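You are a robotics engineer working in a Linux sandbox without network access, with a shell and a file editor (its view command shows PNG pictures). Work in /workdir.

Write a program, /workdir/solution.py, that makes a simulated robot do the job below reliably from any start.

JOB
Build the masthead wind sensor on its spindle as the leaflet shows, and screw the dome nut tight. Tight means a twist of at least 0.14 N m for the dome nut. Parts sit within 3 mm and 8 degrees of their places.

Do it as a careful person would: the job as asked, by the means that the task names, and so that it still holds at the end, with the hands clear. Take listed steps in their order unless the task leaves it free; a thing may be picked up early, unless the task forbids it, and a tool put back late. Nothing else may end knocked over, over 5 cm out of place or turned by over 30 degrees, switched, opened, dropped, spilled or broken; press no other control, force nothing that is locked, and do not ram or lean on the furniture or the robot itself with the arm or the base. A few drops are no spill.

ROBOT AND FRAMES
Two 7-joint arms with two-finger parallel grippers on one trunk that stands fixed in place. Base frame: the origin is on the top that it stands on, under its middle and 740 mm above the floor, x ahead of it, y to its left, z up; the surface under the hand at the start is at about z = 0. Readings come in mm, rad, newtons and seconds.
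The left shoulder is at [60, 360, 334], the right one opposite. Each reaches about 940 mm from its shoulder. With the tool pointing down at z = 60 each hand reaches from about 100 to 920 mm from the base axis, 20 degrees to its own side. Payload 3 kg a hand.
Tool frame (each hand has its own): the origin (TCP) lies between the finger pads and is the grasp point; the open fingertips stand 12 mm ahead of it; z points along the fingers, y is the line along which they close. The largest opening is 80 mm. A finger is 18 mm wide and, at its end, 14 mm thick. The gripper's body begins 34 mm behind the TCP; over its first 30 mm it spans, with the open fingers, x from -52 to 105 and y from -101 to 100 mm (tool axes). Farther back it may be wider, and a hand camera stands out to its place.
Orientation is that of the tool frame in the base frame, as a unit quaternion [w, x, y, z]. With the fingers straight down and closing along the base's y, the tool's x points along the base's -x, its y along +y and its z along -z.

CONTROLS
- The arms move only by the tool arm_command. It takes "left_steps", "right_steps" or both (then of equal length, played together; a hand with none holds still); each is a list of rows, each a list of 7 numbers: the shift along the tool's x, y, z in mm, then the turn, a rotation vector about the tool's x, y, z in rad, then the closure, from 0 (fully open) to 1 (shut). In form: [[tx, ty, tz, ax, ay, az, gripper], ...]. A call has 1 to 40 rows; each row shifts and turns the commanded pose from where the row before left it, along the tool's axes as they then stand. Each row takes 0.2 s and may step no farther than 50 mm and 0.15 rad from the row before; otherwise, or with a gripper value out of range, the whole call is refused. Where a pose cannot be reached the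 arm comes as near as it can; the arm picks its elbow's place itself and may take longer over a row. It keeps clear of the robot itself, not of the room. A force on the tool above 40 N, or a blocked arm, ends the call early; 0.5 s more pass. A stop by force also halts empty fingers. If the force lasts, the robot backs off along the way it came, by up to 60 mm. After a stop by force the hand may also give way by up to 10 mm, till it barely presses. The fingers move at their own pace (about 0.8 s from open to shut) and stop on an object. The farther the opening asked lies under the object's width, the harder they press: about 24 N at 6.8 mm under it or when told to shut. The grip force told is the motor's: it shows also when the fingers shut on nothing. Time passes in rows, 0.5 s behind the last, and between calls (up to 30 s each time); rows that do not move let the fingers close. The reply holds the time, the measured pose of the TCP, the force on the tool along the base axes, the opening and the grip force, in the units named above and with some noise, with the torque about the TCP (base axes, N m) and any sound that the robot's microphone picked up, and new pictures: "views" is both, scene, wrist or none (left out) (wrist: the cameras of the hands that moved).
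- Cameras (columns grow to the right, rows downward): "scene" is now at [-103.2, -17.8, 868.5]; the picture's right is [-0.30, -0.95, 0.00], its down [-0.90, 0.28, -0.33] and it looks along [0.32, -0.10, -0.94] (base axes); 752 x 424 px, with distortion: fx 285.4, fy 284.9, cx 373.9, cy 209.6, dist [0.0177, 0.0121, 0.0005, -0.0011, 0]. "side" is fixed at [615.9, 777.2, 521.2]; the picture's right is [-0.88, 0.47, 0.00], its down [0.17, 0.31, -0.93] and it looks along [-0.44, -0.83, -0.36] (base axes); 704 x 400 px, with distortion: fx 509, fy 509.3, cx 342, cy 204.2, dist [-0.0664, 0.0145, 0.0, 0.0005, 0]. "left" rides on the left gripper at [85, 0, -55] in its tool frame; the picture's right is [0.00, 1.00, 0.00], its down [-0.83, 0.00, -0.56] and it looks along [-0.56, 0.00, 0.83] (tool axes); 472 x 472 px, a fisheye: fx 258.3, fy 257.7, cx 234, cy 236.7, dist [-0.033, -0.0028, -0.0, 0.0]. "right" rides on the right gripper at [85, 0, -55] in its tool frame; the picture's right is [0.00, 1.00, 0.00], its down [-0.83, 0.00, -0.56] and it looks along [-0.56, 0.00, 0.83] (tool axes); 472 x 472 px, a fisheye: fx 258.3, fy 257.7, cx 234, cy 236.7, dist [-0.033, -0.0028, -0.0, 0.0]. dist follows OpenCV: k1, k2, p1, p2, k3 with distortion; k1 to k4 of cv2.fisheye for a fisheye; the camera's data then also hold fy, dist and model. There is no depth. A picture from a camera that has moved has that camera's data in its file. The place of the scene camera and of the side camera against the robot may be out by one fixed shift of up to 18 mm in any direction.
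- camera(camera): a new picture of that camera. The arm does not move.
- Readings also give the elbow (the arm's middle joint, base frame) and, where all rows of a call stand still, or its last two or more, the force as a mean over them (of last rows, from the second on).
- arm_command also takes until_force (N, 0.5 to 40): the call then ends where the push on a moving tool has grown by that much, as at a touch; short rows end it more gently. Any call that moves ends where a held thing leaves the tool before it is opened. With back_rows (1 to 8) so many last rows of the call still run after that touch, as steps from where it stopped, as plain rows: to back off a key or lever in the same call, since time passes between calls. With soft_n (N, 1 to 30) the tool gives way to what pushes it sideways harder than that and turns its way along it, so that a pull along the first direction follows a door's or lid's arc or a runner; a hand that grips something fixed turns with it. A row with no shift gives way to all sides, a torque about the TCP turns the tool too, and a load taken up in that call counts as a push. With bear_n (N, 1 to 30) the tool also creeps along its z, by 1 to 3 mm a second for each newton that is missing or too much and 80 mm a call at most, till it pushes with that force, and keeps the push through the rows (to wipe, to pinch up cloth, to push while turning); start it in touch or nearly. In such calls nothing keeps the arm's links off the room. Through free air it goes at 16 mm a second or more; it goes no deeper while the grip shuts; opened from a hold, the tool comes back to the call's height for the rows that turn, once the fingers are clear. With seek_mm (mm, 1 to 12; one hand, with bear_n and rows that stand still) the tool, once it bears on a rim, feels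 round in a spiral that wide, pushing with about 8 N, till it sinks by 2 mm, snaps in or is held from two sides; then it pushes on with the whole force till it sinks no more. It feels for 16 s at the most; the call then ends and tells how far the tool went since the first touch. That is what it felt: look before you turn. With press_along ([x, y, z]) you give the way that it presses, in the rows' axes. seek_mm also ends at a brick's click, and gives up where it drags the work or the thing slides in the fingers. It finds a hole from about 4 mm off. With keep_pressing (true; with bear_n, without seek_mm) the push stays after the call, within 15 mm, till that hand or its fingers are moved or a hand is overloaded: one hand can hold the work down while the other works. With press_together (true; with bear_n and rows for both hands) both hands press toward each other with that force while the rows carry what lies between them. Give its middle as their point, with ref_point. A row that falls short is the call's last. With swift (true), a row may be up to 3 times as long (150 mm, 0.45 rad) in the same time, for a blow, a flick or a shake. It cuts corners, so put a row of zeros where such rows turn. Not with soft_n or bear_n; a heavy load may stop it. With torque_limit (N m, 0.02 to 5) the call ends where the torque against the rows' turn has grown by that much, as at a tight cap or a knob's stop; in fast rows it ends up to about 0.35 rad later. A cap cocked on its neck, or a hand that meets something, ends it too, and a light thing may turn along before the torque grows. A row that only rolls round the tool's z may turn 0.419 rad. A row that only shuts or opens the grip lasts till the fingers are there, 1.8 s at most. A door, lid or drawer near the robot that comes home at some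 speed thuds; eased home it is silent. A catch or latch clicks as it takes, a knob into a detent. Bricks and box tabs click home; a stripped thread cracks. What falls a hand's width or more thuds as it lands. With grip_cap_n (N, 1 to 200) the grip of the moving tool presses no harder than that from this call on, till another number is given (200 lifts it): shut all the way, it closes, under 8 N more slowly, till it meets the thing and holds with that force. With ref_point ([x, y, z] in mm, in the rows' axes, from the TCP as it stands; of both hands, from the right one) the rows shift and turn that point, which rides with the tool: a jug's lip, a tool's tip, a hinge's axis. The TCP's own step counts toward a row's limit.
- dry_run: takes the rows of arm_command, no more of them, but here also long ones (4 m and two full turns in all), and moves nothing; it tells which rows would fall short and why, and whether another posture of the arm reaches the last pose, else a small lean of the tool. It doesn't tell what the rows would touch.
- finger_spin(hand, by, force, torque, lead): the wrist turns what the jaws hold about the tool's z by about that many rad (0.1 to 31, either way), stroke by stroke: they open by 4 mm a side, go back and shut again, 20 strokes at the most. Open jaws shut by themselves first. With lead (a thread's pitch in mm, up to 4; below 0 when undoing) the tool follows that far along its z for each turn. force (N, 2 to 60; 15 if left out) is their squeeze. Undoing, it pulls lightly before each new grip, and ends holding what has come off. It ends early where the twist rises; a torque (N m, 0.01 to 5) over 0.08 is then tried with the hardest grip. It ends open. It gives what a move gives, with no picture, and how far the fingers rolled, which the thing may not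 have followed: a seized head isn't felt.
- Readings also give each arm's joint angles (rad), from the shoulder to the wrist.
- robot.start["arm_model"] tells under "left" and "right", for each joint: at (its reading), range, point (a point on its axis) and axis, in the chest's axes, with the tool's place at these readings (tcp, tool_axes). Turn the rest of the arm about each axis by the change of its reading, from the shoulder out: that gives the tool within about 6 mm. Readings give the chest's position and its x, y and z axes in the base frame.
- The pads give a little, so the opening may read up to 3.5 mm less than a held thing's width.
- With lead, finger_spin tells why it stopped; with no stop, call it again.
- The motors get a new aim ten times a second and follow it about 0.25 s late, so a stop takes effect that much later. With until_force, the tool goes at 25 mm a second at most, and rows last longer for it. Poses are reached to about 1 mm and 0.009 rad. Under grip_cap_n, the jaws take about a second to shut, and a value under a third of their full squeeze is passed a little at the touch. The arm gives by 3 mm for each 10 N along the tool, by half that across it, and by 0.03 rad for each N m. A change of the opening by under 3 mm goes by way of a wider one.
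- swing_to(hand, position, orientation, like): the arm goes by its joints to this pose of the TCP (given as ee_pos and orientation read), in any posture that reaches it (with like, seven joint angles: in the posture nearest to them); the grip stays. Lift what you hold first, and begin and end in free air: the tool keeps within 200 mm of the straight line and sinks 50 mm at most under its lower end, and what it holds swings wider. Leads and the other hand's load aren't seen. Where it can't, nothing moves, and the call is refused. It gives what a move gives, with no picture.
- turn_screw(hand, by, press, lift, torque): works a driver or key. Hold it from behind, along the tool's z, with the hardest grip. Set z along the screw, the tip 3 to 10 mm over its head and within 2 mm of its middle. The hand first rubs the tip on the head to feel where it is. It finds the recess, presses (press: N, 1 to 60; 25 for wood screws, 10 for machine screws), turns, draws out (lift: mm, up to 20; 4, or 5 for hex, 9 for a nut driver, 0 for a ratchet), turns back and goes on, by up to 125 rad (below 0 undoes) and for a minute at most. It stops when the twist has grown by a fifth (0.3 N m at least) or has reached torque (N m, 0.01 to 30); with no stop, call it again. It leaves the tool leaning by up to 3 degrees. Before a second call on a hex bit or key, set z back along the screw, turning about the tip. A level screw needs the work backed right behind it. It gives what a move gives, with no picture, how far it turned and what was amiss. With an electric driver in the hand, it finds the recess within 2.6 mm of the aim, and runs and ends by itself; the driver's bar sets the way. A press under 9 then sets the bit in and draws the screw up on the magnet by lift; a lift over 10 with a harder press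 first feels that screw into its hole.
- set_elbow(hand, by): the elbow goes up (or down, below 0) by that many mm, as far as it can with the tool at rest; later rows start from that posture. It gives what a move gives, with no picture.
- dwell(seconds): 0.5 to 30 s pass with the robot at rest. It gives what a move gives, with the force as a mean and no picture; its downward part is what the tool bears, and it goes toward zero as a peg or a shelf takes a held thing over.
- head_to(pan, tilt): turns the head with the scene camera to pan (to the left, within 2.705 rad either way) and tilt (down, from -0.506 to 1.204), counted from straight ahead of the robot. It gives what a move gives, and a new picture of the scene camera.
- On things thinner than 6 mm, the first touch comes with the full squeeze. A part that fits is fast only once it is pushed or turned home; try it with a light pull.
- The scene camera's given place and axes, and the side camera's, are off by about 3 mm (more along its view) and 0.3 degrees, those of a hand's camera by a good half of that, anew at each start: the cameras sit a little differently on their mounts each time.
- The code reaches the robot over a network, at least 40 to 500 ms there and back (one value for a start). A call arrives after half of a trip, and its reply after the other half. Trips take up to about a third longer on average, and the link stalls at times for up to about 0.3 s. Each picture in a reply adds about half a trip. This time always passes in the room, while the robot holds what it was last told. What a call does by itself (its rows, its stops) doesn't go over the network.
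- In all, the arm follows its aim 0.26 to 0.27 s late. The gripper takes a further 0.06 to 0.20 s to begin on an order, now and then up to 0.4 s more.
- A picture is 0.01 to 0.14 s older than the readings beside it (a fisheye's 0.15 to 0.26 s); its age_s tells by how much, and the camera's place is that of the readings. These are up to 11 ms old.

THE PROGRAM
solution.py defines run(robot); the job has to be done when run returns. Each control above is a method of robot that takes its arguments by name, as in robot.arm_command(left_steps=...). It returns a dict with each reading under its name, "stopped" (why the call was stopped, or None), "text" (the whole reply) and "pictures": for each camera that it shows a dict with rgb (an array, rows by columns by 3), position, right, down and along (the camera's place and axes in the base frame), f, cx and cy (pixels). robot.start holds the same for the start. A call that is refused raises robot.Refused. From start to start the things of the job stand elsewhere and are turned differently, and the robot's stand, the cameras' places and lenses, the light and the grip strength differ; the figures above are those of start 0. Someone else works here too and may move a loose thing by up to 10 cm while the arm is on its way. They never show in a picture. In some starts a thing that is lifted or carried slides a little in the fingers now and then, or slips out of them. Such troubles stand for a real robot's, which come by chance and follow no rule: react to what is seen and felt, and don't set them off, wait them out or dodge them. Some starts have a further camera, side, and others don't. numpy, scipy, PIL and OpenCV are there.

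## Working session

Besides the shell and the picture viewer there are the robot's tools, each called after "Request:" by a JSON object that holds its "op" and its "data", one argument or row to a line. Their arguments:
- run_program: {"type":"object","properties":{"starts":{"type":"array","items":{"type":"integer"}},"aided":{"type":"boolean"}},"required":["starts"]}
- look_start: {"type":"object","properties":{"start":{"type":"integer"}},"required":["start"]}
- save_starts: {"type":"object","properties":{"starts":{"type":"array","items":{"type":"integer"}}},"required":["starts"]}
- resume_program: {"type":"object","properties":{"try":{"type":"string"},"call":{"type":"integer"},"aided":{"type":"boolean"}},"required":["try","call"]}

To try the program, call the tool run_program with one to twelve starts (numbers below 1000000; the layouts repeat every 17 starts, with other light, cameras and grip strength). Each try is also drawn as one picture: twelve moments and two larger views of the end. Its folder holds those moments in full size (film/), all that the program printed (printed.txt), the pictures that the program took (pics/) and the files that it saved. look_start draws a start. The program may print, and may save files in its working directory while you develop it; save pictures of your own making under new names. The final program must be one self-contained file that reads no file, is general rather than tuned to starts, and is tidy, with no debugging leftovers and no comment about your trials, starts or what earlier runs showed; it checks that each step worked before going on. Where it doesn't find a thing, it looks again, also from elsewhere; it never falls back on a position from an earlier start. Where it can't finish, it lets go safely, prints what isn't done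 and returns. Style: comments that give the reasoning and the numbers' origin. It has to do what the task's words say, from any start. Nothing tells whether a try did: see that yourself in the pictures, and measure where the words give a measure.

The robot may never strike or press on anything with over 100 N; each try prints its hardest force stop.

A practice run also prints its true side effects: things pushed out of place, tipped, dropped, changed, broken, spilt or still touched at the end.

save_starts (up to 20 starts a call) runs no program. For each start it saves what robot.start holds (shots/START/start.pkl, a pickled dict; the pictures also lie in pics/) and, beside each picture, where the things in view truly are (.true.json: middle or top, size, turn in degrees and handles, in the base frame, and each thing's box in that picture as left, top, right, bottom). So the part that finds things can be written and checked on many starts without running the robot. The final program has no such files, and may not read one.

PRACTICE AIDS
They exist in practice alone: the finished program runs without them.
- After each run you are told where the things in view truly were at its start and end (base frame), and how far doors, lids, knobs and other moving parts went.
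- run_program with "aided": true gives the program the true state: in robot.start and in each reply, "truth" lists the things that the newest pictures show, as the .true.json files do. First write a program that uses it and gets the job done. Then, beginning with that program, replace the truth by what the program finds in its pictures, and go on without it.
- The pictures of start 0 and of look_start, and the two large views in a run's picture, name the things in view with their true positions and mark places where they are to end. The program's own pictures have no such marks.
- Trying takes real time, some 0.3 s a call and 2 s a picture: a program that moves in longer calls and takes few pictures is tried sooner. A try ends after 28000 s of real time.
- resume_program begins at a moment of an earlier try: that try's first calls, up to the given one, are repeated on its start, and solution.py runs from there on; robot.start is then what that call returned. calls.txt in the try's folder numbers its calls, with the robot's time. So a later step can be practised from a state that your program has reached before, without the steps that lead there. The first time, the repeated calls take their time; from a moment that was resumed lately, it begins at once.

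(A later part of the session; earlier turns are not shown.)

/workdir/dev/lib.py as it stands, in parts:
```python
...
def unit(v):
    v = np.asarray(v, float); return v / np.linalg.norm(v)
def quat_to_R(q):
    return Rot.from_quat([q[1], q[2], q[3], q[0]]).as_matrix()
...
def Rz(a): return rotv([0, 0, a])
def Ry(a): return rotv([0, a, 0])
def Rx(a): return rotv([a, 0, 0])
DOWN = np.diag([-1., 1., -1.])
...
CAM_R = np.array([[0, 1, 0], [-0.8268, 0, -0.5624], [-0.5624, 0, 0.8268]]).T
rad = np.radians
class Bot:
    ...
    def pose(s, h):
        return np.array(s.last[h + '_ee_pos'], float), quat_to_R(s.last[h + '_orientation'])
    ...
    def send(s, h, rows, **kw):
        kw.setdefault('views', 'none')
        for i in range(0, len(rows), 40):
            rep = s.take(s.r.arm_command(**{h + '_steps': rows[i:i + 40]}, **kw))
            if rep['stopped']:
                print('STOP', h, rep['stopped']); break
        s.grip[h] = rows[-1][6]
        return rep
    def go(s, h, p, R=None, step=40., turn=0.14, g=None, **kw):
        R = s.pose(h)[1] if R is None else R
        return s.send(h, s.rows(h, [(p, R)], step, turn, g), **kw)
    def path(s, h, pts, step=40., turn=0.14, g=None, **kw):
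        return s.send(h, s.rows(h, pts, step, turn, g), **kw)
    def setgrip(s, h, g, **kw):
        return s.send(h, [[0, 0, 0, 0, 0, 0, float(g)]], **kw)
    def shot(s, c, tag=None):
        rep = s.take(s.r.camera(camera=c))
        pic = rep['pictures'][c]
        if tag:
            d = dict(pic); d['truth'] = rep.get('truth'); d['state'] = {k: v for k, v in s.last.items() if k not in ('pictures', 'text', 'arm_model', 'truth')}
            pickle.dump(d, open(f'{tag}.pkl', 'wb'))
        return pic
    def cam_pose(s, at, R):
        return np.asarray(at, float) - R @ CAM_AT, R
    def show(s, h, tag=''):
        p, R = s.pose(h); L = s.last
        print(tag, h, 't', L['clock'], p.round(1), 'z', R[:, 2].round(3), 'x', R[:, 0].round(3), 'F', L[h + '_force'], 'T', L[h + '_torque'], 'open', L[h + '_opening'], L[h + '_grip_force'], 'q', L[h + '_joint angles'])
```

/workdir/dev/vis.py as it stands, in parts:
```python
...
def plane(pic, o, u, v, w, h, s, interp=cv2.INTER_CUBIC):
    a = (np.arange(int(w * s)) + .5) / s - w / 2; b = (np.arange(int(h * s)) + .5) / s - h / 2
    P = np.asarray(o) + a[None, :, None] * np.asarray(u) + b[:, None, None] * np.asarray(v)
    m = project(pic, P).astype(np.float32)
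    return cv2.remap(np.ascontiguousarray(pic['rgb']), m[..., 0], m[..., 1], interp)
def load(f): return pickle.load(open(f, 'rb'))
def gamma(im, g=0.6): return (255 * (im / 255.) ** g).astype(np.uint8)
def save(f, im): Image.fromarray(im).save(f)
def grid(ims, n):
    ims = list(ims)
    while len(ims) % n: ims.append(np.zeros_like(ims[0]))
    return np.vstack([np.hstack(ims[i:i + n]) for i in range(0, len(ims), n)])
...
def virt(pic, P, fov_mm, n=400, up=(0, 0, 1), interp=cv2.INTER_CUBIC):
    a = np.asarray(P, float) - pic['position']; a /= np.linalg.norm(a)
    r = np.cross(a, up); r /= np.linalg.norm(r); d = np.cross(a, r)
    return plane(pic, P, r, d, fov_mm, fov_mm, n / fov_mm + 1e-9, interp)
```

View /workdir/v/a.png

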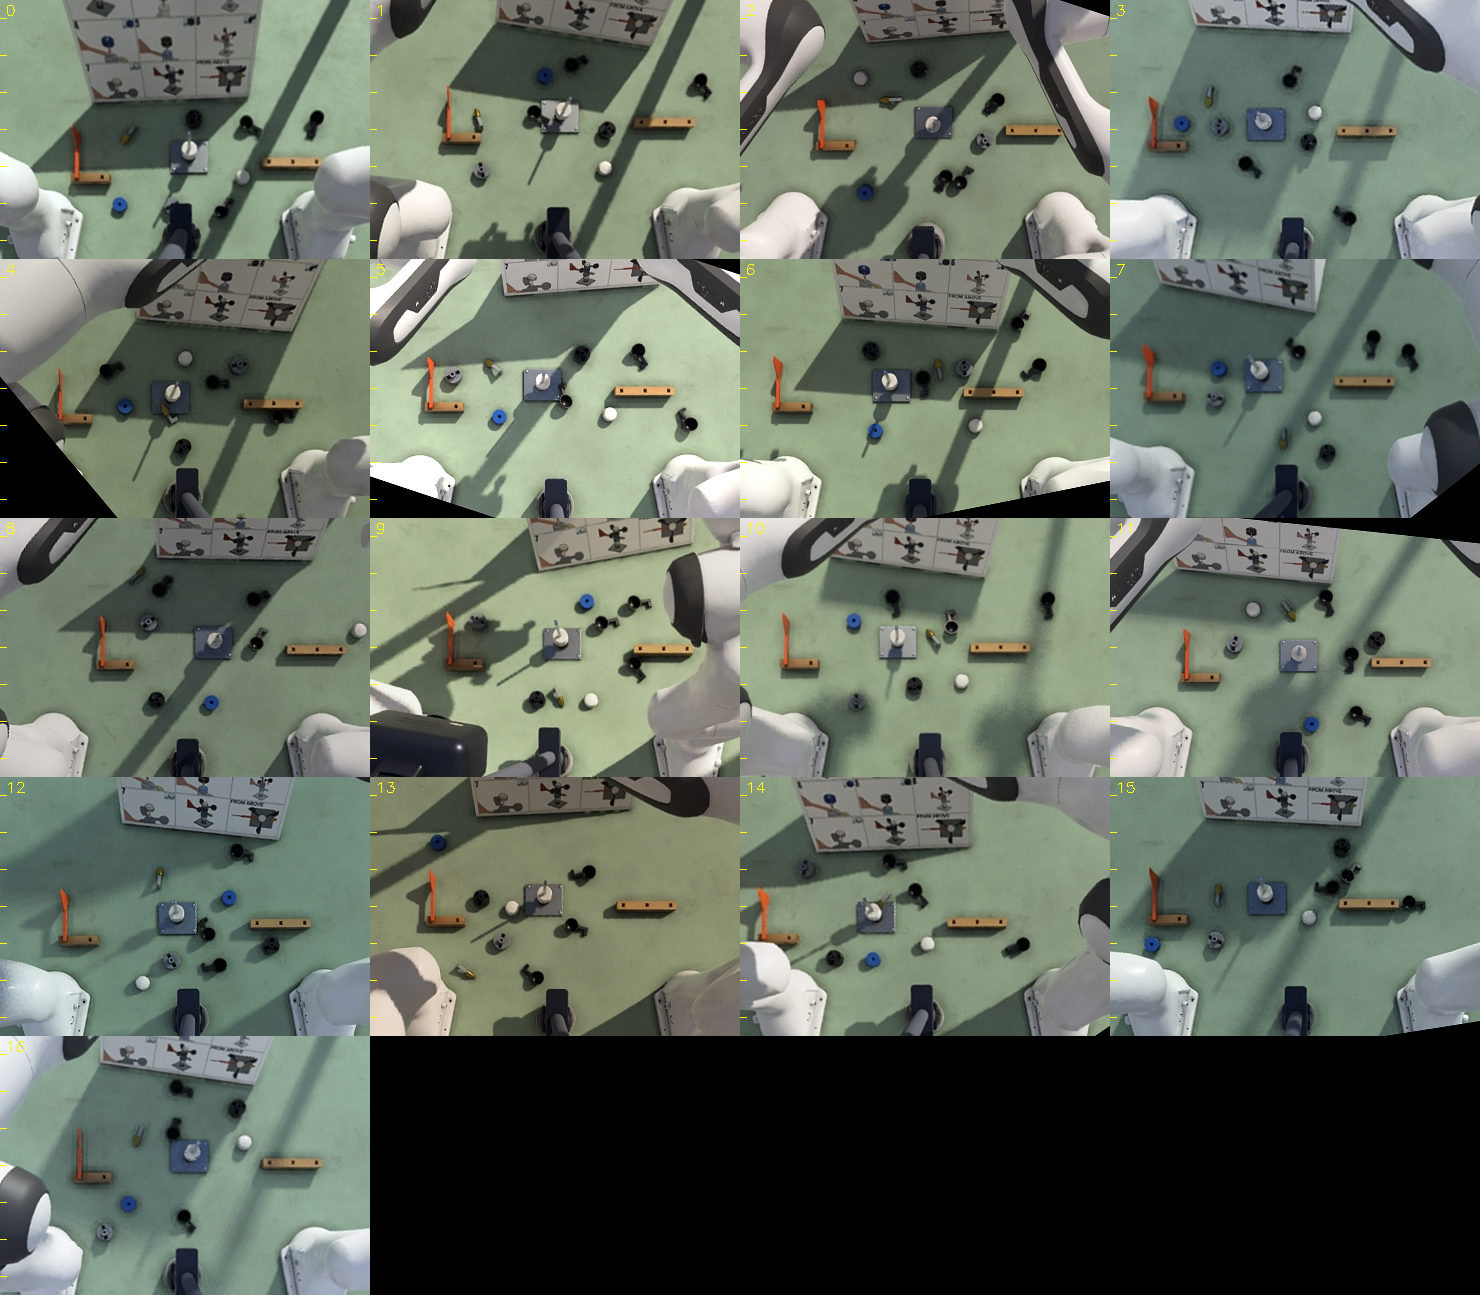

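```bash
cd /workdir; cat >> dev/lib.py <<'EOF'
    def park(s, h):
        sg = 1 if h == 'left' else -1
        p, R = s.pose(h)
        s.path(h, [([p[0], p[1], max(p[2], 380)], R), ([350, sg * 620, 400], Rz(sg * rad(40)) @ DOWN)], step=48)
    def look(s, h, P, az, el, dist, tag=None, via=None):
        """camera looks at P along azimuth az, el below horizontal"""
        R = Rz(az) @ Ry(el - rad(55.8)) @ DOWN
        look = R @ CAM_R[:, 2]
        T, _ = s.cam_pose(np.asarray(P) - look * dist, R)
        pts = []
        p, R0 = s.pose(h)
        if via:
            pts = [([p[0], p[1], max(via, p[2])], R0), ([T[0], T[1], max(via, T[2])], R)]
        s.path(h, pts + [(T, R)])
        s.send(h, [[0, 0, 0, 0, 0, 0, s.grip[h]]])
        s.show(h, tag)
        return s.shot(h, tag)
EOF
cat > dev/e2.py <<'EOF'
def run(robot):
    b = Bot(robot)
    T = {t['name']: t for t in robot.start['truth']}
    cups = [t for t in robot.start['truth'] if t['name'] == 'cup arm']
    b.park('left'); b.show('left')
    h = 'right'
    c = np.array(cups[1]['centre'])
    b.look(h, c, 0, rad(56), 125, 'cup_0', via=220)
    b.look(h, c, rad(-70), rad(56), 125, 'cup_1')
    b.look(h, c, rad(70), rad(56), 125, 'cup_2')
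    b.look(h, c, rad(36), rad(85), 125, 'cup_3')
    c = np.array(T['cup hub']['centre'])
    b.look(h, c, rad(90), rad(56), 130, 'chub_0', via=220)
    b.look(h, c, rad(90), rad(85), 130, 'chub_1')
    c = np.array(T['dome nut']['centre'])
    b.look(h, c, rad(90), rad(56), 130, 'nut_0', via=120)
    c = np.array([330, 80, 90])
    b.look(h, c, rad(90), rad(30), 190, 'sp_0', via=220)
    b.look(h, c + [0, 0, 50], rad(90), rad(30), 150, 'sp_1')
    b.look(h, c + [0, 0, 50], rad(40), rad(56), 150, 'sp_2')
    c = np.array([318, -190, 20])
    b.look(h, c, 0, rad(70), 140, 'rack_0', via=220)
    b.park('right')
    h = 'left'
    c = np.array(T['vane hub']['centre'])
    b.look(h, c, rad(0), rad(56), 130, 'vhub_0', via=260)
    b.look(h, c, rad(0), rad(85), 130, 'vhub_1')
    c = np.array(T['spacer collar']['centre'])
    b.look(h, c, rad(0), rad(70), 140, 'col_0')
    c = np.array(T['tail fin']['centre'])
    b.look(h, c, rad(-90), rad(35), 190, 'fin_0', via=200)
    b.look(h, c + [-45, 0, 0], rad(-90), rad(40), 140, 'fin_1')
    b.look(h, c + [-30, 0, 0], rad(0), rad(80), 150, 'fin_2')
    c = np.array(T['nose weight']['centre'])
    b.look(h, c, rad(-90), rad(56), 125, 'nose_0', via=220)
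    b.look(h, c, rad(-90), rad(85), 125, 'nose_1')
    b.look(h, c, rad(-45), rad(45), 140, 'nose_2')
    c = np.array([330, 80, 90])
    b.look(h, c, rad(-60), rad(30), 190, 'sp_3', via=220)
    b.park('left')
EOF
cat dev/lib.py dev/e2.py > solution.py
```

```text
(no output)
```

Request:
{"op": "run_program", "data": {
  "starts": [7],
  "aided": true
}}

```text
start 7: the program ran to its end; ended at 93 s after 66 calls; force stops 0; side effects: none; picture: runs/003_start7/film.png
truly, at the start (base frame, mm): vane hub middle [258.0, 204.0, 15.0], turned 75.0 degrees; spacer collar middle [336.0, 198.0, 8.0], turned 131.0 degrees; cup hub middle [114.0, -92.0, 15.0], turned 18.0 degrees; tail fin middle [318.0, 372.0, 34.0], turned 0.0 degrees; nose weight middle [151.0, 26.0, 7.0], turned 176.0 degrees; cup arm middle [405.0, -213.0, 7.0], turned 1.0 degrees; cup arm middle [372.0, -312.0, 7.0], turned 36.0 degrees; cup arm middle [386.0, -7.0, 7.0], turned -129.0 degrees; dome nut middle [205.0, -57.0, 11.0], turned -68.0 degrees; leaflet middle [621.0, 131.0, 133.0], turned -101.0 degrees
truly, at the end (base frame, mm): vane hub middle [258.0, 204.0, 15.0], turned 75.0 degrees; spacer collar middle [336.0, 198.0, 8.0], turned 131.0 degrees; cup hub middle [114.0, -92.0, 15.0], turned 18.0 degrees; tail fin middle [318.0, 372.0, 34.0], turned 0.0 degrees; nose weight middle [151.0, 26.0, 7.0], turned 176.0 degrees; cup arm middle [405.0, -213.0, 7.0], turned 1.0 degrees; cup arm middle [372.0, -312.0, 7.0], turned 36.0 degrees; cup arm middle [386.0, -7.0, 7.0], turned -129.0 degrees; dome nut middle [205.0, -57.0, 11.0], turned -68.0 degrees
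7 -0.899] x [ 0.002 -0.899 -0.437] F [0.2, 0.1, 0.8] T [-0.02, 0.0, -0.03] open 79.9 0.1 q [0.4, -0.04, 0.627, 2.576, 0.908, 0.323, -1.374]
sp_2 right t 39.5 [330.7  79.7 208.7] z [-0.002 -0.007 -1.   ] x [-0.767 -0.641  0.006] F [-0.9, 0.6, 0.2] T [0.01, 0.0, -0.03] open 79.9 0.1 q [0.372, 0.103, 0.649, 2.313, -0.093, 0.756, 0.389]
rack_0 right t 43.5 [ 339.2 -189.6   76.8] z [-0.248  0.006 -0.969] x [-0.969 -0.001  0.248] F [-0.1, 0.7, -1.0] T [0.01, 0.01, 0.02] open 79.9 0.1 q [0.098, 0.068, 0.415, 2.801, 0.211, 0.504, 0.316]
vhub_0 left t 53.0 [273.2 203.9  69.5] z [ 0.    -0.002 -1.   ] x [-1.    -0.006  0.   ] F [0.1, 0.7, -0.3] T [0.02, -0.01, 0.03] open 80.1 0.0 q [-0.513, -1.031, 1.738, 2.978, 1.639, 1.012, -0.316]
vhub_1 left t 55.4 [293.4 203.9  53.9] z [-0.49   0.004 -0.872] x [-0.872  0.001  0.49 ] F [-0.3, 1.0, -0.8] T [0.02, 0.01, 0.01] open 80.1 0.1 q [-1.134, -0.911, 1.833, 2.665, 1.182, 1.335, -0.403]
col_0 left t 57.4 [357.5 198.4  63.6] z [-0.244  0.004 -0.97 ] x [-0.97  -0.002  0.244] F [0.1, 0.5, 0.7] T [0.0, 0.0, 0.0] open 80.1 0.1 q [-1.108, -0.965, 1.791, 2.641, 1.299, 1.166, -0.428]
fin_0 left t 62.5 [317.2 429.  122.4] z [ 0.001 -0.361 -0.932] x [-0.003  0.932 -0.361] F [0.2, -0.6, 0.4] T [0.01, 0.0, 0.01] open 80.1 0.0 q [-0.911, -0.326, 0.606, 2.995, 0.84, 0.749, -2.634]
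fin_1 left t 65.1 [294.2 404.9 107.6] z [-0.003 -0.318 -0.948] x [ 0.002  0.948 -0.318] F [0.2, -1.4, 0.2] T [-0.05, -0.03, 0.01] open 80.1 0.0 q [-1.405, -1.03, 1.422, 3.032, 1.45, 1.361, -2.885]
fin_2 left t 69.2 [318.6 371.9  95.8] z [-0.407  0.005 -0.913] x [-0.913 -0.003  0.407] F [0.6, 0.4, 0.9] T [0.0, -0.01, 0.03] open 80.1 0.0 q [-1.358, -1.358, 1.658, 2.761, 1.227, 1.583, -0.927]
nose_0 left t 78.5 [149.1  10.4  65.6] z [ 0.004  0.001 -1.   ] x [-0.003  1.     0.001] F [-0.5, 0.4, 0.2] T [0.02, 0.03, -0.02] open 80.1 0.0 q [-0.862, -0.225, 2.353, 2.789, 0.684, 0.248, -0.735]
nose_1 left t 80.8 [152.6 -10.1  43.9] z [ 0.001  0.485 -0.875] x [0.004 0.875 0.485] F [0.2, 0.8, 0.7] T [0.0, 0.0, 0.02] open 80.1 0.1 q [-0.932, -0.536, 2.365, 2.403, 0.37, 0.901, -0.478]
nose_2 left t 84.3 [147.5  28.3  66.9] z [ 0.127 -0.13  -0.983] x [-0.696  0.695 -0.182] F [0.0, 0.0, -0.8] T [0.01, -0.02, -0.03] open 80.1 0.1 q [-1.15, -0.185, 2.74, 2.901, 0.82, -0.082, -0.007]
sp_3 left t 88.6 [251.1 101.6 220.6] z [ 0.2   -0.3   -0.933] x [-0.53   0.767 -0.361] F [0.0, -0.3, 0.2] T [-0.01, -0.04, -0.03] open 80.1 0.1 q [-0.04, -1.581, 1.274, 3.032, 1.571, 1.391, -0.923]
```

```bash
cd /workdir; head -12 runs/003_start7/printed.txt | cut -c1-260; python3 -c "
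import sys; sys.path.insert(0,'dev')
from vis import *
D='runs/003_start7/'
def v(f,P,w=90,g=0.5): return gamma(virt(load(D+f+'.pkl'),P,w,370),g)
c=[372,-312,7];n=[151,26,7]
save('v/a.png',grid([v('cup_0',c),v('cup_1',c),v('cup_2',c),v('cup_3',c),v('nose_0',n),v('nose_1',n),v('nose_2',n),v('nut_0',[205,-57,11],60),v('chub_0',[114,-92,15],60),v('chub_1',[114,-92,15],60),v('vhub_0',[258,204,15],60),v('vhub_1',[258,204,15],60)],4))
save('v/b.png',grid([load(D+f+'.pkl')['rgb'][::-1,::-1] for f in ['sp_0','sp_1','sp_2','fin_0','fin_1','fin_2']],3))
"
```

```text
 left t 3.0 [350. 620. 400.] z [-0.002 -0.001 -1.   ] x [-0.767 -0.641  0.002] F [-0.5, 0.9, -0.6] T [-0.03, -0.03, 0.03] open 80.1 0.1 q [-0.305, -0.569, -0.356, 2.412, -0.199, 1.278, 0.147]
cup_0 right t 6.8 [ 386.9 -310.2   55.6] z [ 0.  0. -1.] x [-1.  0.  0.] F [-0.2, -0.3, 0.1] T [0.02, -0.02, -0.02] open 79.9 0.0 q [0.073, 0.131, 0.058, 2.913, -0.075, 0.099, 0.204]
cup_1 right t 10.2 [ 377.2 -327.    55.3] z [-0.002  0.004 -1.   ] x [-0.345  0.938  0.004] F [-0.1, -0.3, -0.1] T [-0.02, 0.02, 0.02] open 79.9 0.1 q [0.302, 0.117, -0.136, 2.943, 0.223, 0.087, 1.161]
cup_2 right t 15.4 [ 376.7 -298.6   56.1] z [-0.008 -0.003 -1.   ] x [-0.341 -0.94   0.005] F [0.7, 1.1, 0.5] T [0.02, 0.01, -0.01] open 79.9 0.1 q [-0.159, 0.124, 0.26, 2.923, -0.318, 0.11, -0.803]
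cup_3 right t 18.2 [ 401.  -290.4   42. ] z [-0.39  -0.291 -0.874] x [-0.71  -0.509  0.487] F [-0.2, 0.4, -0.1] T [-0.02, 0.0, -0.01] open 79.9 0.0 q [0.115, 0.318, 0.136, 2.532, -0.318, 0.799, -0.089]
chub_0 right t 24.4 [114.5 -80.2  68.6] z [-0.006 -0.003 -1.   ] x [ 0.    -1.     0.003] F [-0.1, -1.0, 0.8] T [0.01, 0.0, -0.01] open 79.9 0.1 q [-0.155, -0.059, 1.705, 3.032, 0.552, 0.122, -0.571]
chub_1 right t 26.6 [114.5 -68.9  62.4] z [ 0.    -0.247 -0.969] x [ 0.    -0.969  0.247] F [0.1, 0.3, 0.1] T [-0.01, 0.01, 0.0] open 79.9 0.0 q [-0.408, -0.229, 1.953, 2.857, 0.435, 0.492, -0.459]
nut_0 right t 30.3 [205.4 -43.6  63.9] z [-0.    -0.011 -1.   ] x [-0.006 -1.     0.011] F [-0.7, 0.9, 0.0] T [-0.01, 0.01, -0.02] open 79.9 0.1 q [0.22, 0.194, 0.756, 2.826, -0.658, 0.229, 0.045]
sp_0 right t 34.4 [330.1  14.3 171.1] z [ 0.001  0.439 -0.898] x [ 0.003 -0.898 -0.439] F [-0.7, 0.5, 0.5] T [0.01, 0.01, -0.04] open 79.9 0.0 q [0.394, -0.019, 0.607, 2.637, 1.112, 0.279, -1.616]
sp_1 right t 36.4 [329.8  51.7 202.7] z [-0.002  0.437 -0.899] x [ 0.002 -0.899 -0.437] F [0.2, 0.1, 0.8] T [-0.02, 0.0, -0.03] open 79.9 0.1 q [0.4, -0.04, 0.627, 2.576, 0.908, 0.323, -1.374]
sp_2 right t 39.5 [330.7  79.7 208.7] z [-0.002 -0.007 -1.   ] x [-0.767 -0.641  0.006] F [-0.9, 0.6, 0.2] T [0.01, 0.0, -0.03] open 79.9 0.1 q [0.372, 0.103, 0.649, 2.313, -0.093, 0.756, 0.389]
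rack_0 right t 43.5 [ 339.2 -189.6   76.8] z [-0.248  0.006 -0.969] x [-0.969 -0.001  0.248] F [-0.1, 0.7, -1.0] T [0.01, 0.01, 0.02] open 79.9 0.1 q [0.098, 0.068, 0.415, 2.801, 0.211, 0.504, 0.316]
```

View /workdir/v/a.png

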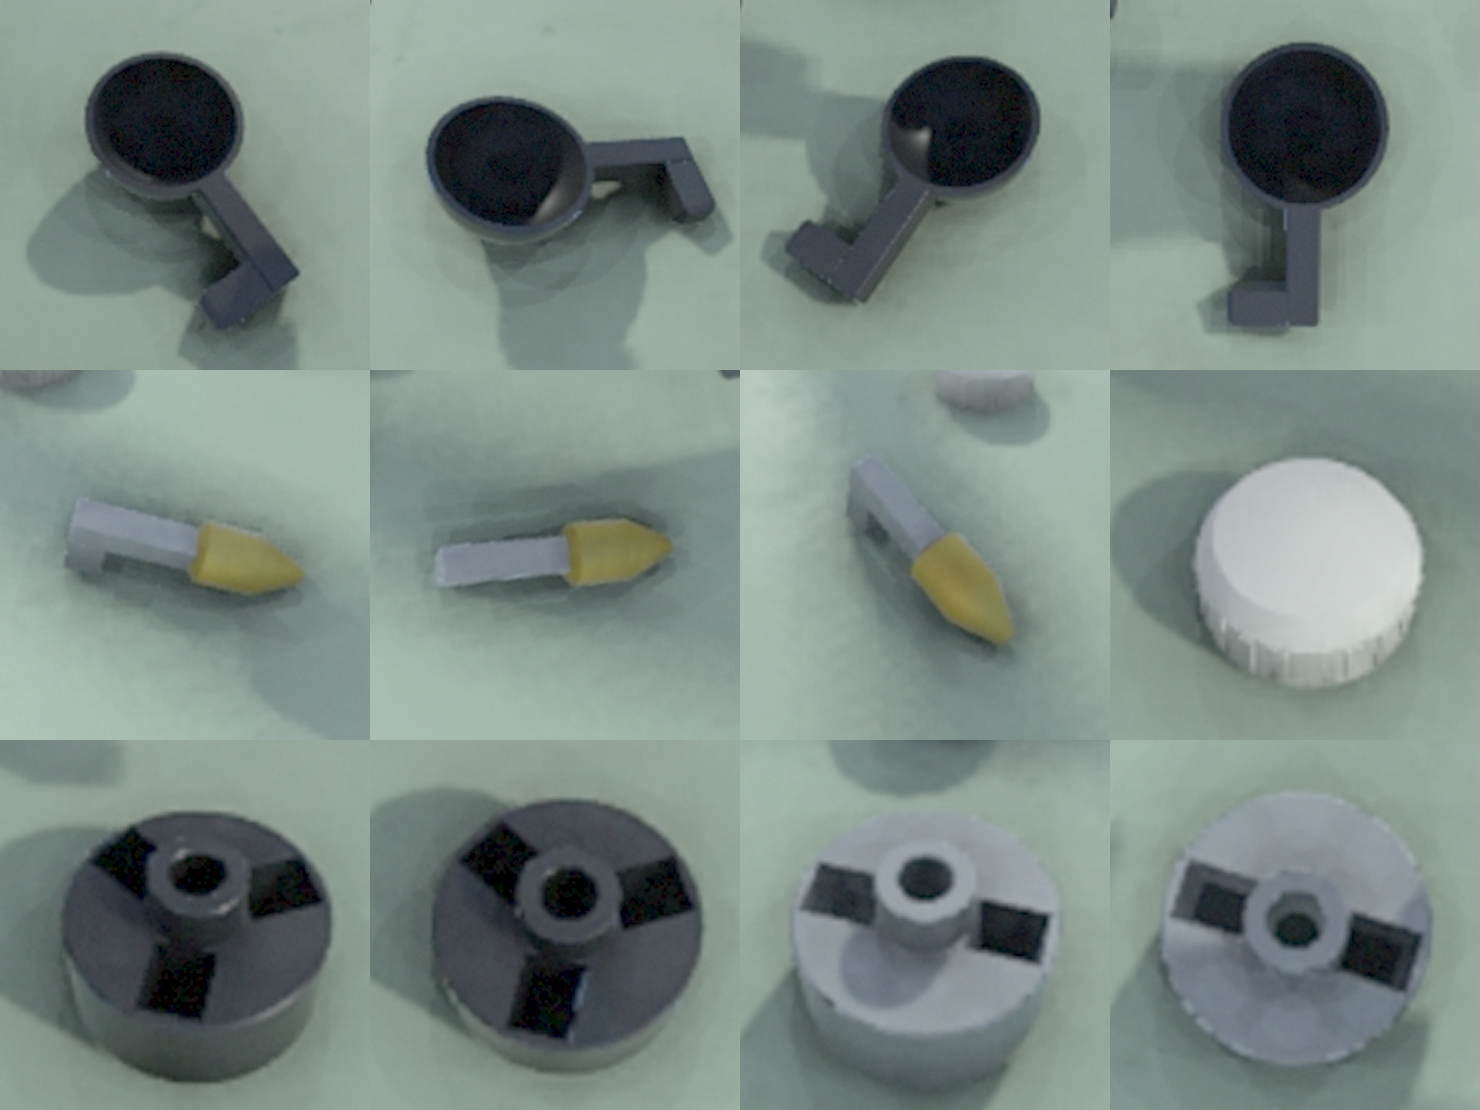

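View /workdir/v/b.png

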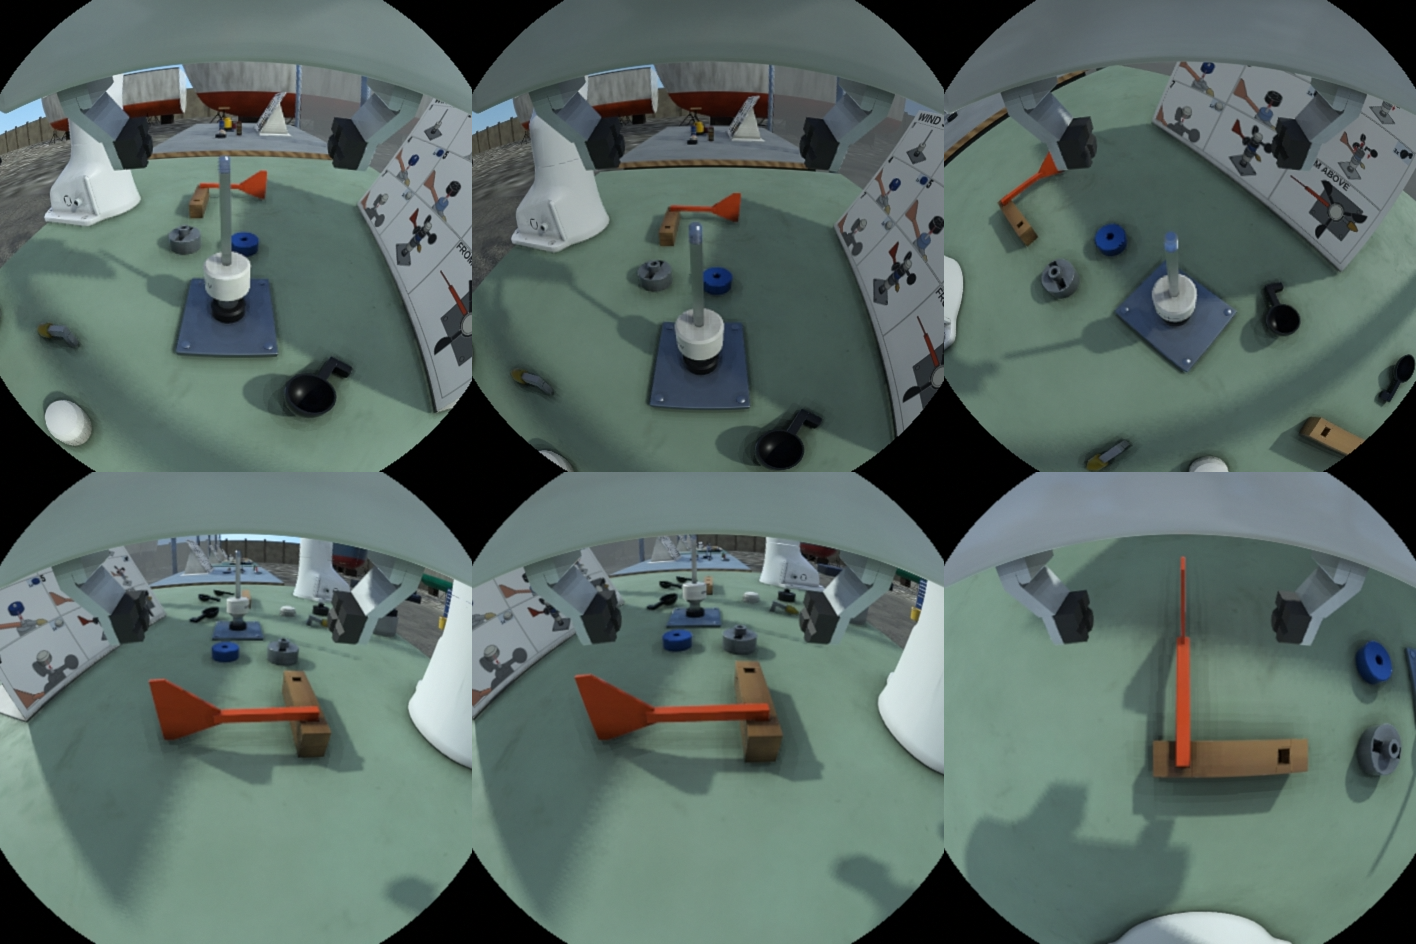

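```bash
cd /workdir
cat > dev/e3.py <<'EOF'
def lookR(b, h, P, d, dist, tag, up=(0,0,1), via=None):
    d = unit(d)
    r = unit(np.cross(up, d))       # picture's right, with the picture upside down
    dn = np.cross(d, r)
    R = np.stack([r, dn, d], 1) @ CAM_R.T
    T, _ = b.cam_pose(np.asarray(P) - d * dist, R)
    b.go(h, T, R); b.send(h, [[0, 0, 0, 0, 0, 0, b.grip[h]]]); b.show(h, tag)
    b.shot(h, tag)
def run(robot):
    b = Bot(robot)
    b.park('right')
    P = np.array([400, 150, 330.])
    b.go('left', P, DOWN)
    lookR(b, 'right', P + [0, 0, 60], [0, 1, -0.15], 300, 'h0')
    b.shot('side', 's0')
    b.go('left', P, Rz(rad(-45)) @ DOWN); b.shot('right', 'h1')
    b.go('left', P, Rz(rad(-90)) @ DOWN); b.shot('right', 'h2'); b.shot('side', 's2')
    b.setgrip('left', 0.9); b.shot('right', 'h3'); b.shot('left', 'g9')
    b.setgrip('left', 0.5); b.shot('right', 'h4'); b.shot('left', 'g5')
    b.go('left', P, Rz(rad(60)) @ DOWN); b.shot('right', 'h5')
    b.go('left', P, Rz(rad(90)) @ DOWN); b.shot('right', 'h6')
    lookR(b, 'right', P + [0, 0, 10], [0, 1, -0.1], 190, 'h7')
    b.go('left', P, Rx(rad(-45)) @ Rz(rad(90)) @ DOWN); b.shot('right', 'h8')
    b.go('left', P + [0, 30, 0], Rx(rad(-90)) @ Rz(rad(90)) @ DOWN); b.shot('right', 'h9'); b.show('left')
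    b.setgrip('left', 1.0); b.shot('left', 'g10'); b.show('left')
    b.setgrip('left', 0.0); b.shot('left', 'g0'); b.show('left')
EOF
cat dev/lib.py dev/e3.py > solution.py
```

```text
(no output)
```

Request:
{"op": "run_program", "data": {
  "starts": [5]
}}

```text
start 5: the program ran to its end; ended at 40 s after 32 calls; force stops 0; side effects: none; picture: runs/004_start5/film.png
truly, at the start (base frame, mm): vane hub middle [344.0, 267.0, 15.0], turned 119.0 degrees; spacer collar middle [234.0, 145.0, 8.0], turned 1.0 degrees; cup hub middle [399.0, -75.0, 15.0], turned -48.0 degrees; tail fin middle [318.0, 322.0, 34.0], turned 0.0 degrees; nose weight middle [369.0, 162.0, 7.0], turned 52.0 degrees; cup arm middle [286.0, -25.0, 9.0], turned -162.0 degrees; cup arm middle [398.0, -232.0, 7.0], turned 36.0 degrees; cup arm middle [221.0, -356.0, 7.0], turned -145.0 degrees; dome nut middle [239.0, -150.0, 11.0], turned -104.0 degrees; leaflet middle [670.0, -71.0, 133.0], turned -86.0 degrees
truly, at the end (base frame, mm): vane hub middle [344.0, 267.0, 15.0], turned 119.0 degrees; spacer collar middle [234.0, 145.0, 8.0], turned 1.0 degrees; cup hub middle [399.0, -75.0, 15.0], turned -48.0 degrees; tail fin middle [318.0, 322.0, 34.0], turned 0.0 degrees; nose weight middle [369.0, 162.0, 7.0], turned 52.0 degrees; cup arm middle [286.0, -25.0, 9.0], turned -162.0 degrees; cup arm middle [398.0, -232.0, 7.0], turned 36.0 degrees; cup arm middle [221.0, -356.0, 7.0], turned -145.0 degrees; dome nut middle [239.0, -150.0, 11.0], turned -104.0 degrees; leaflet middle [670.0, -71.0, 133.0], turned -86.0 degrees
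h0 right t 12.0 [400.9 -47.6 459.8] z [-0.004  0.737 -0.676] x [-0.002 -0.676 -0.737] F [-0.2, -0.2, 0.0] T [-0.03, -0.01, -0.03] open 80.0 0.1 q [1.265, -0.684, -0.592, 2.513, 0.403, 0.698, -1.134]
h7 right t 31.5 [399.9  55.  389.6] z [-0.001  0.767 -0.642] x [ 0.001 -0.642 -0.767] F [0.3, 0.8, -0.6] T [-0.04, 0.0, -0.01] open 80.0 0.1 q [1.679, -0.433, -0.806, 2.468, 0.712, 0.389, -1.346]
 left t 36.0 [399.9 180.5 330.3] z [-0.002 -1.     0.002] x [0.    0.002 1.   ] F [-0.2, 0.7, -0.1] T [-0.01, 0.02, 0.0] open 39.9 0.0 q [0.232, -0.286, -0.319, 2.779, 1.457, 1.548, 0.641]
 left t 37.8 [399.8 180.4 330. ] z [-0.003 -1.     0.001] x [0.001 0.001 1.   ] F [-1.1, 0.4, -0.5] T [0.03, 0.0, 0.01] open 0.0 23.2 q [0.232, -0.284, -0.319, 2.777, 1.456, 1.548, 0.642]
 left t 39.6 [399.8 180.4 329.9] z [-0.003 -1.     0.001] x [0.001 0.001 1.   ] F [-0.1, 0.8, -0.5] T [0.02, 0.01, 0.04] open 79.8 0.1 q [0.232, -0.284, -0.319, 2.777, 1.456, 1.548, 0.642]
```

```bash
cd /workdir; cat > /tmp/h.py <<'EOF'
import sys; sys.path.insert(0,'dev')
from vis import *
from lib import *
D='runs/004_start5/'
def tv(f,axis,off=0,W=260,H=300,s=1.8,c=-100):
    p=load(D+f+'.pkl'); st=p['state']; P=np.array(st['left_ee_pos']); R=quat_to_R(st['left_orientation'])
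    u=R[:,axis]; 
    im=gamma(plane(p,P+R[:,2]*c+R[:,1-axis]*off,u,R[:,2],W,H,s),0.7).copy()
    for a in range(-120,121,20):
        x=int((a+W/2)*s); cv2.line(im,(x,0),(x,8),(255,255,0)); 
        if a%40==0: cv2.putText(im,str(a),(x-12,22),0,.4,(255,255,0))
    for z in range(-240,50,20):
        y=int((z-c+H/2)*s); cv2.line(im,(0,y),(8,y),(255,255,0)); cv2.putText(im,str(z),(10,y+4),0,.4,(255,255,0))
    for a in range(-120,121,20):
      for z in range(-240,50,20): cv2.circle(im,(int((a+W/2)*s),int((z-c+H/2)*s)),1,(255,0,0),-1)
    return im
save('v/a.png',grid([tv('h0',0),tv('h2',1),tv('h6',1),tv('h3',1,0,130,150,3.6,-40)[:540,:468],tv('h7',1,0,130,150,3.6,-40)[:540,:468],np.pad(load(D+'h9.pkl')['rgb'][::-1,::-1][:,2:470],((34,34),(0,0),(0,0)))],3))
EOF
python3 /tmp/h.py
```

```text
(no output)
```

View /workdir/v/a.png

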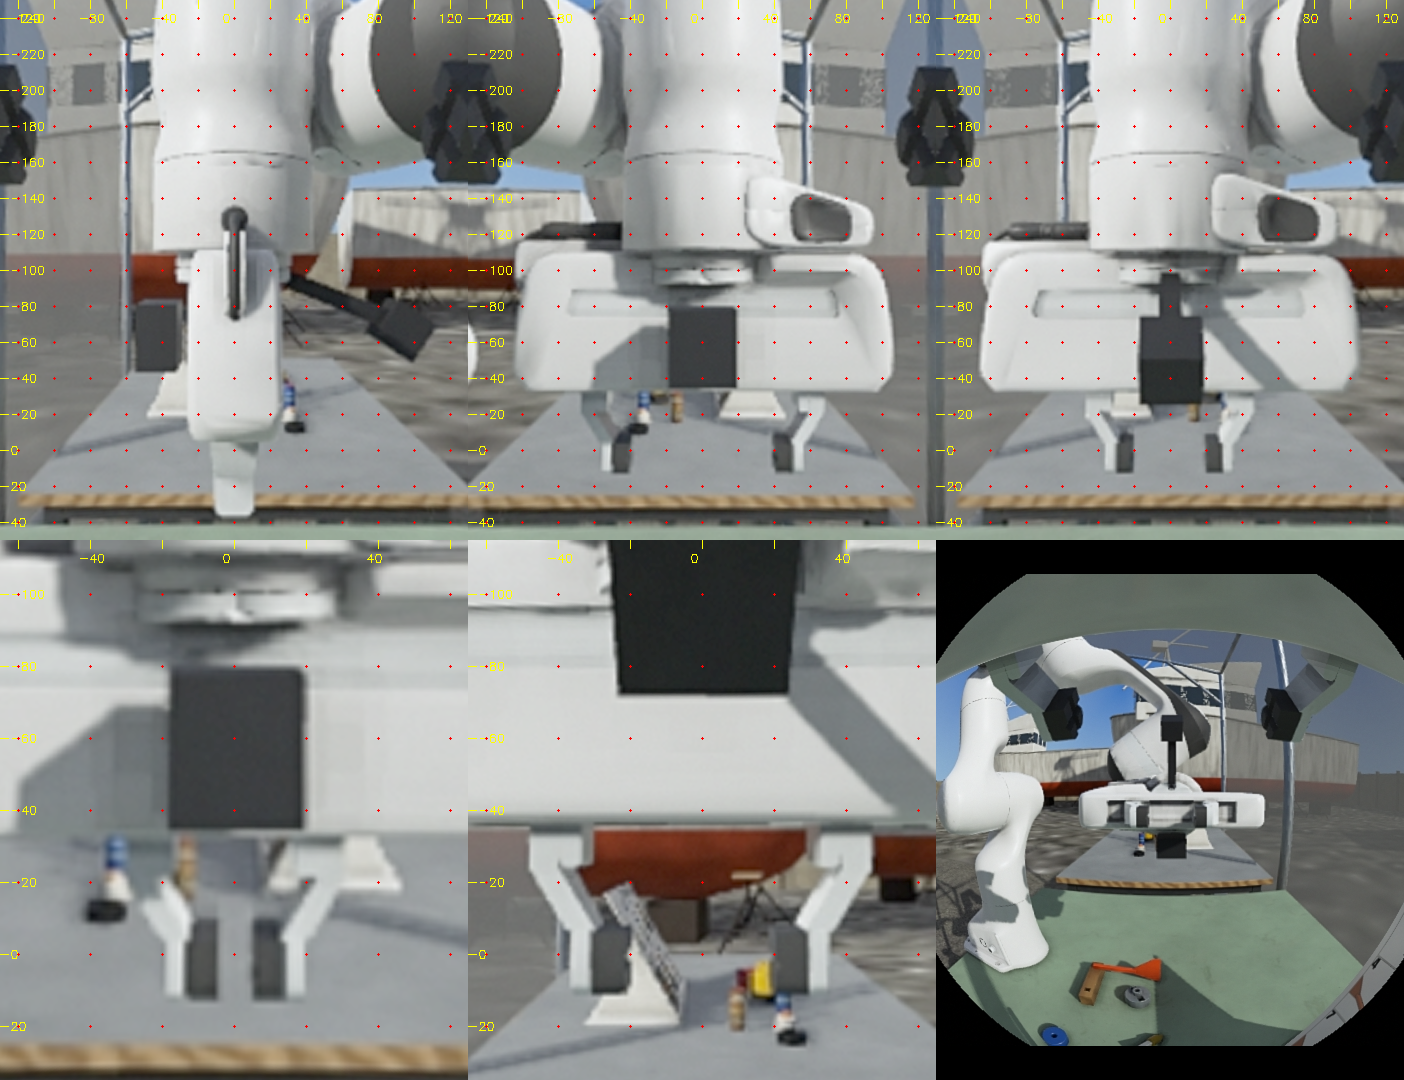

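```bash
cd /workdir
cat >> dev/vis.py <<'EOF'
def ruled(pic, o, u, v, w, h, s, step=10, g=0.6, a0=0, b0=0, sb=1):
    im = gamma(plane(pic, o, u, v, w, h, s), g).copy()
    A = np.arange(np.ceil((a0 - w / 2) / step), (a0 + w / 2) / step) * step
    B = np.arange(np.ceil((b0 - h / 2) / step), (b0 + h / 2) / step) * step
    for a in A:
        x = int((a - a0 + w / 2) * s)
        cv2.putText(im, str(int(a)), (x - 8, 10), 0, .33, (255, 255, 0))
        for b in B:
            y = int((sb * (b - b0) + h / 2) * s); cv2.circle(im, (x, y), 1, (255, 0, 0), -1)
    for b in B:
        y = int((sb * (b - b0) + h / 2) * s); cv2.putText(im, str(int(b)), (0, y + 4), 0, .33, (255, 255, 0))
    return im
EOF
cat > /tmp/h.py <<'EOF'
import sys; sys.path.insert(0,'dev')
from vis import *
D='runs/003_start7/'
L=lambda f: load(D+f+'.pkl')
a=ruled(L('sp_0'),[330,80,85],[1,0,0],[0,0,-1],90,190,5,a0=330,b0=85,sb=-1)
b=ruled(L('sp_1'),[330,80,140],[1,0,0],[0,0,-1],30,63.34,15,5,a0=330,b0=140,sb=-1)
c=ruled(L('sp_2'),[330,80,5],[1,0,0],[0,-1,0],120,120,4,a0=330,b0=80,sb=-1)
d=ruled(L('fin_1'),[318,372,35],[1,0,0],[0,0,-1],150,80,3.2,a0=318,b0=35,sb=-1)
e=ruled(L('fin_2'),[262,340,20],[0,1,0],[1,0,0],120,53.5,4,a0=340,b0=262)
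save('v/a.png',np.hstack([a,b,np.vstack([c,d,e])]))
ims=[]
for s in (0,1,2,3,8,9):
    p=load(f'shots/{s}/start.pkl')['pictures']['side']
    print(p['position'])
    ims.append(ruled(p,[0,0,140],[-1,0,0],[0,0,-1],400,300,1.2,40,a0=0,b0=140,sb=-1))
save('v/b.png',grid(ims,3))
EOF
python3 /tmp/h.py
```

```text
[615.9 777.2 521.2]
[280.9 791.4 444.3]
[ 191.8 -794.1  494.2]
[377.8 918.6 488.8]
[ -482.7 -1231.5  1203. ]
[ 200.2 -863.   505.8]
```

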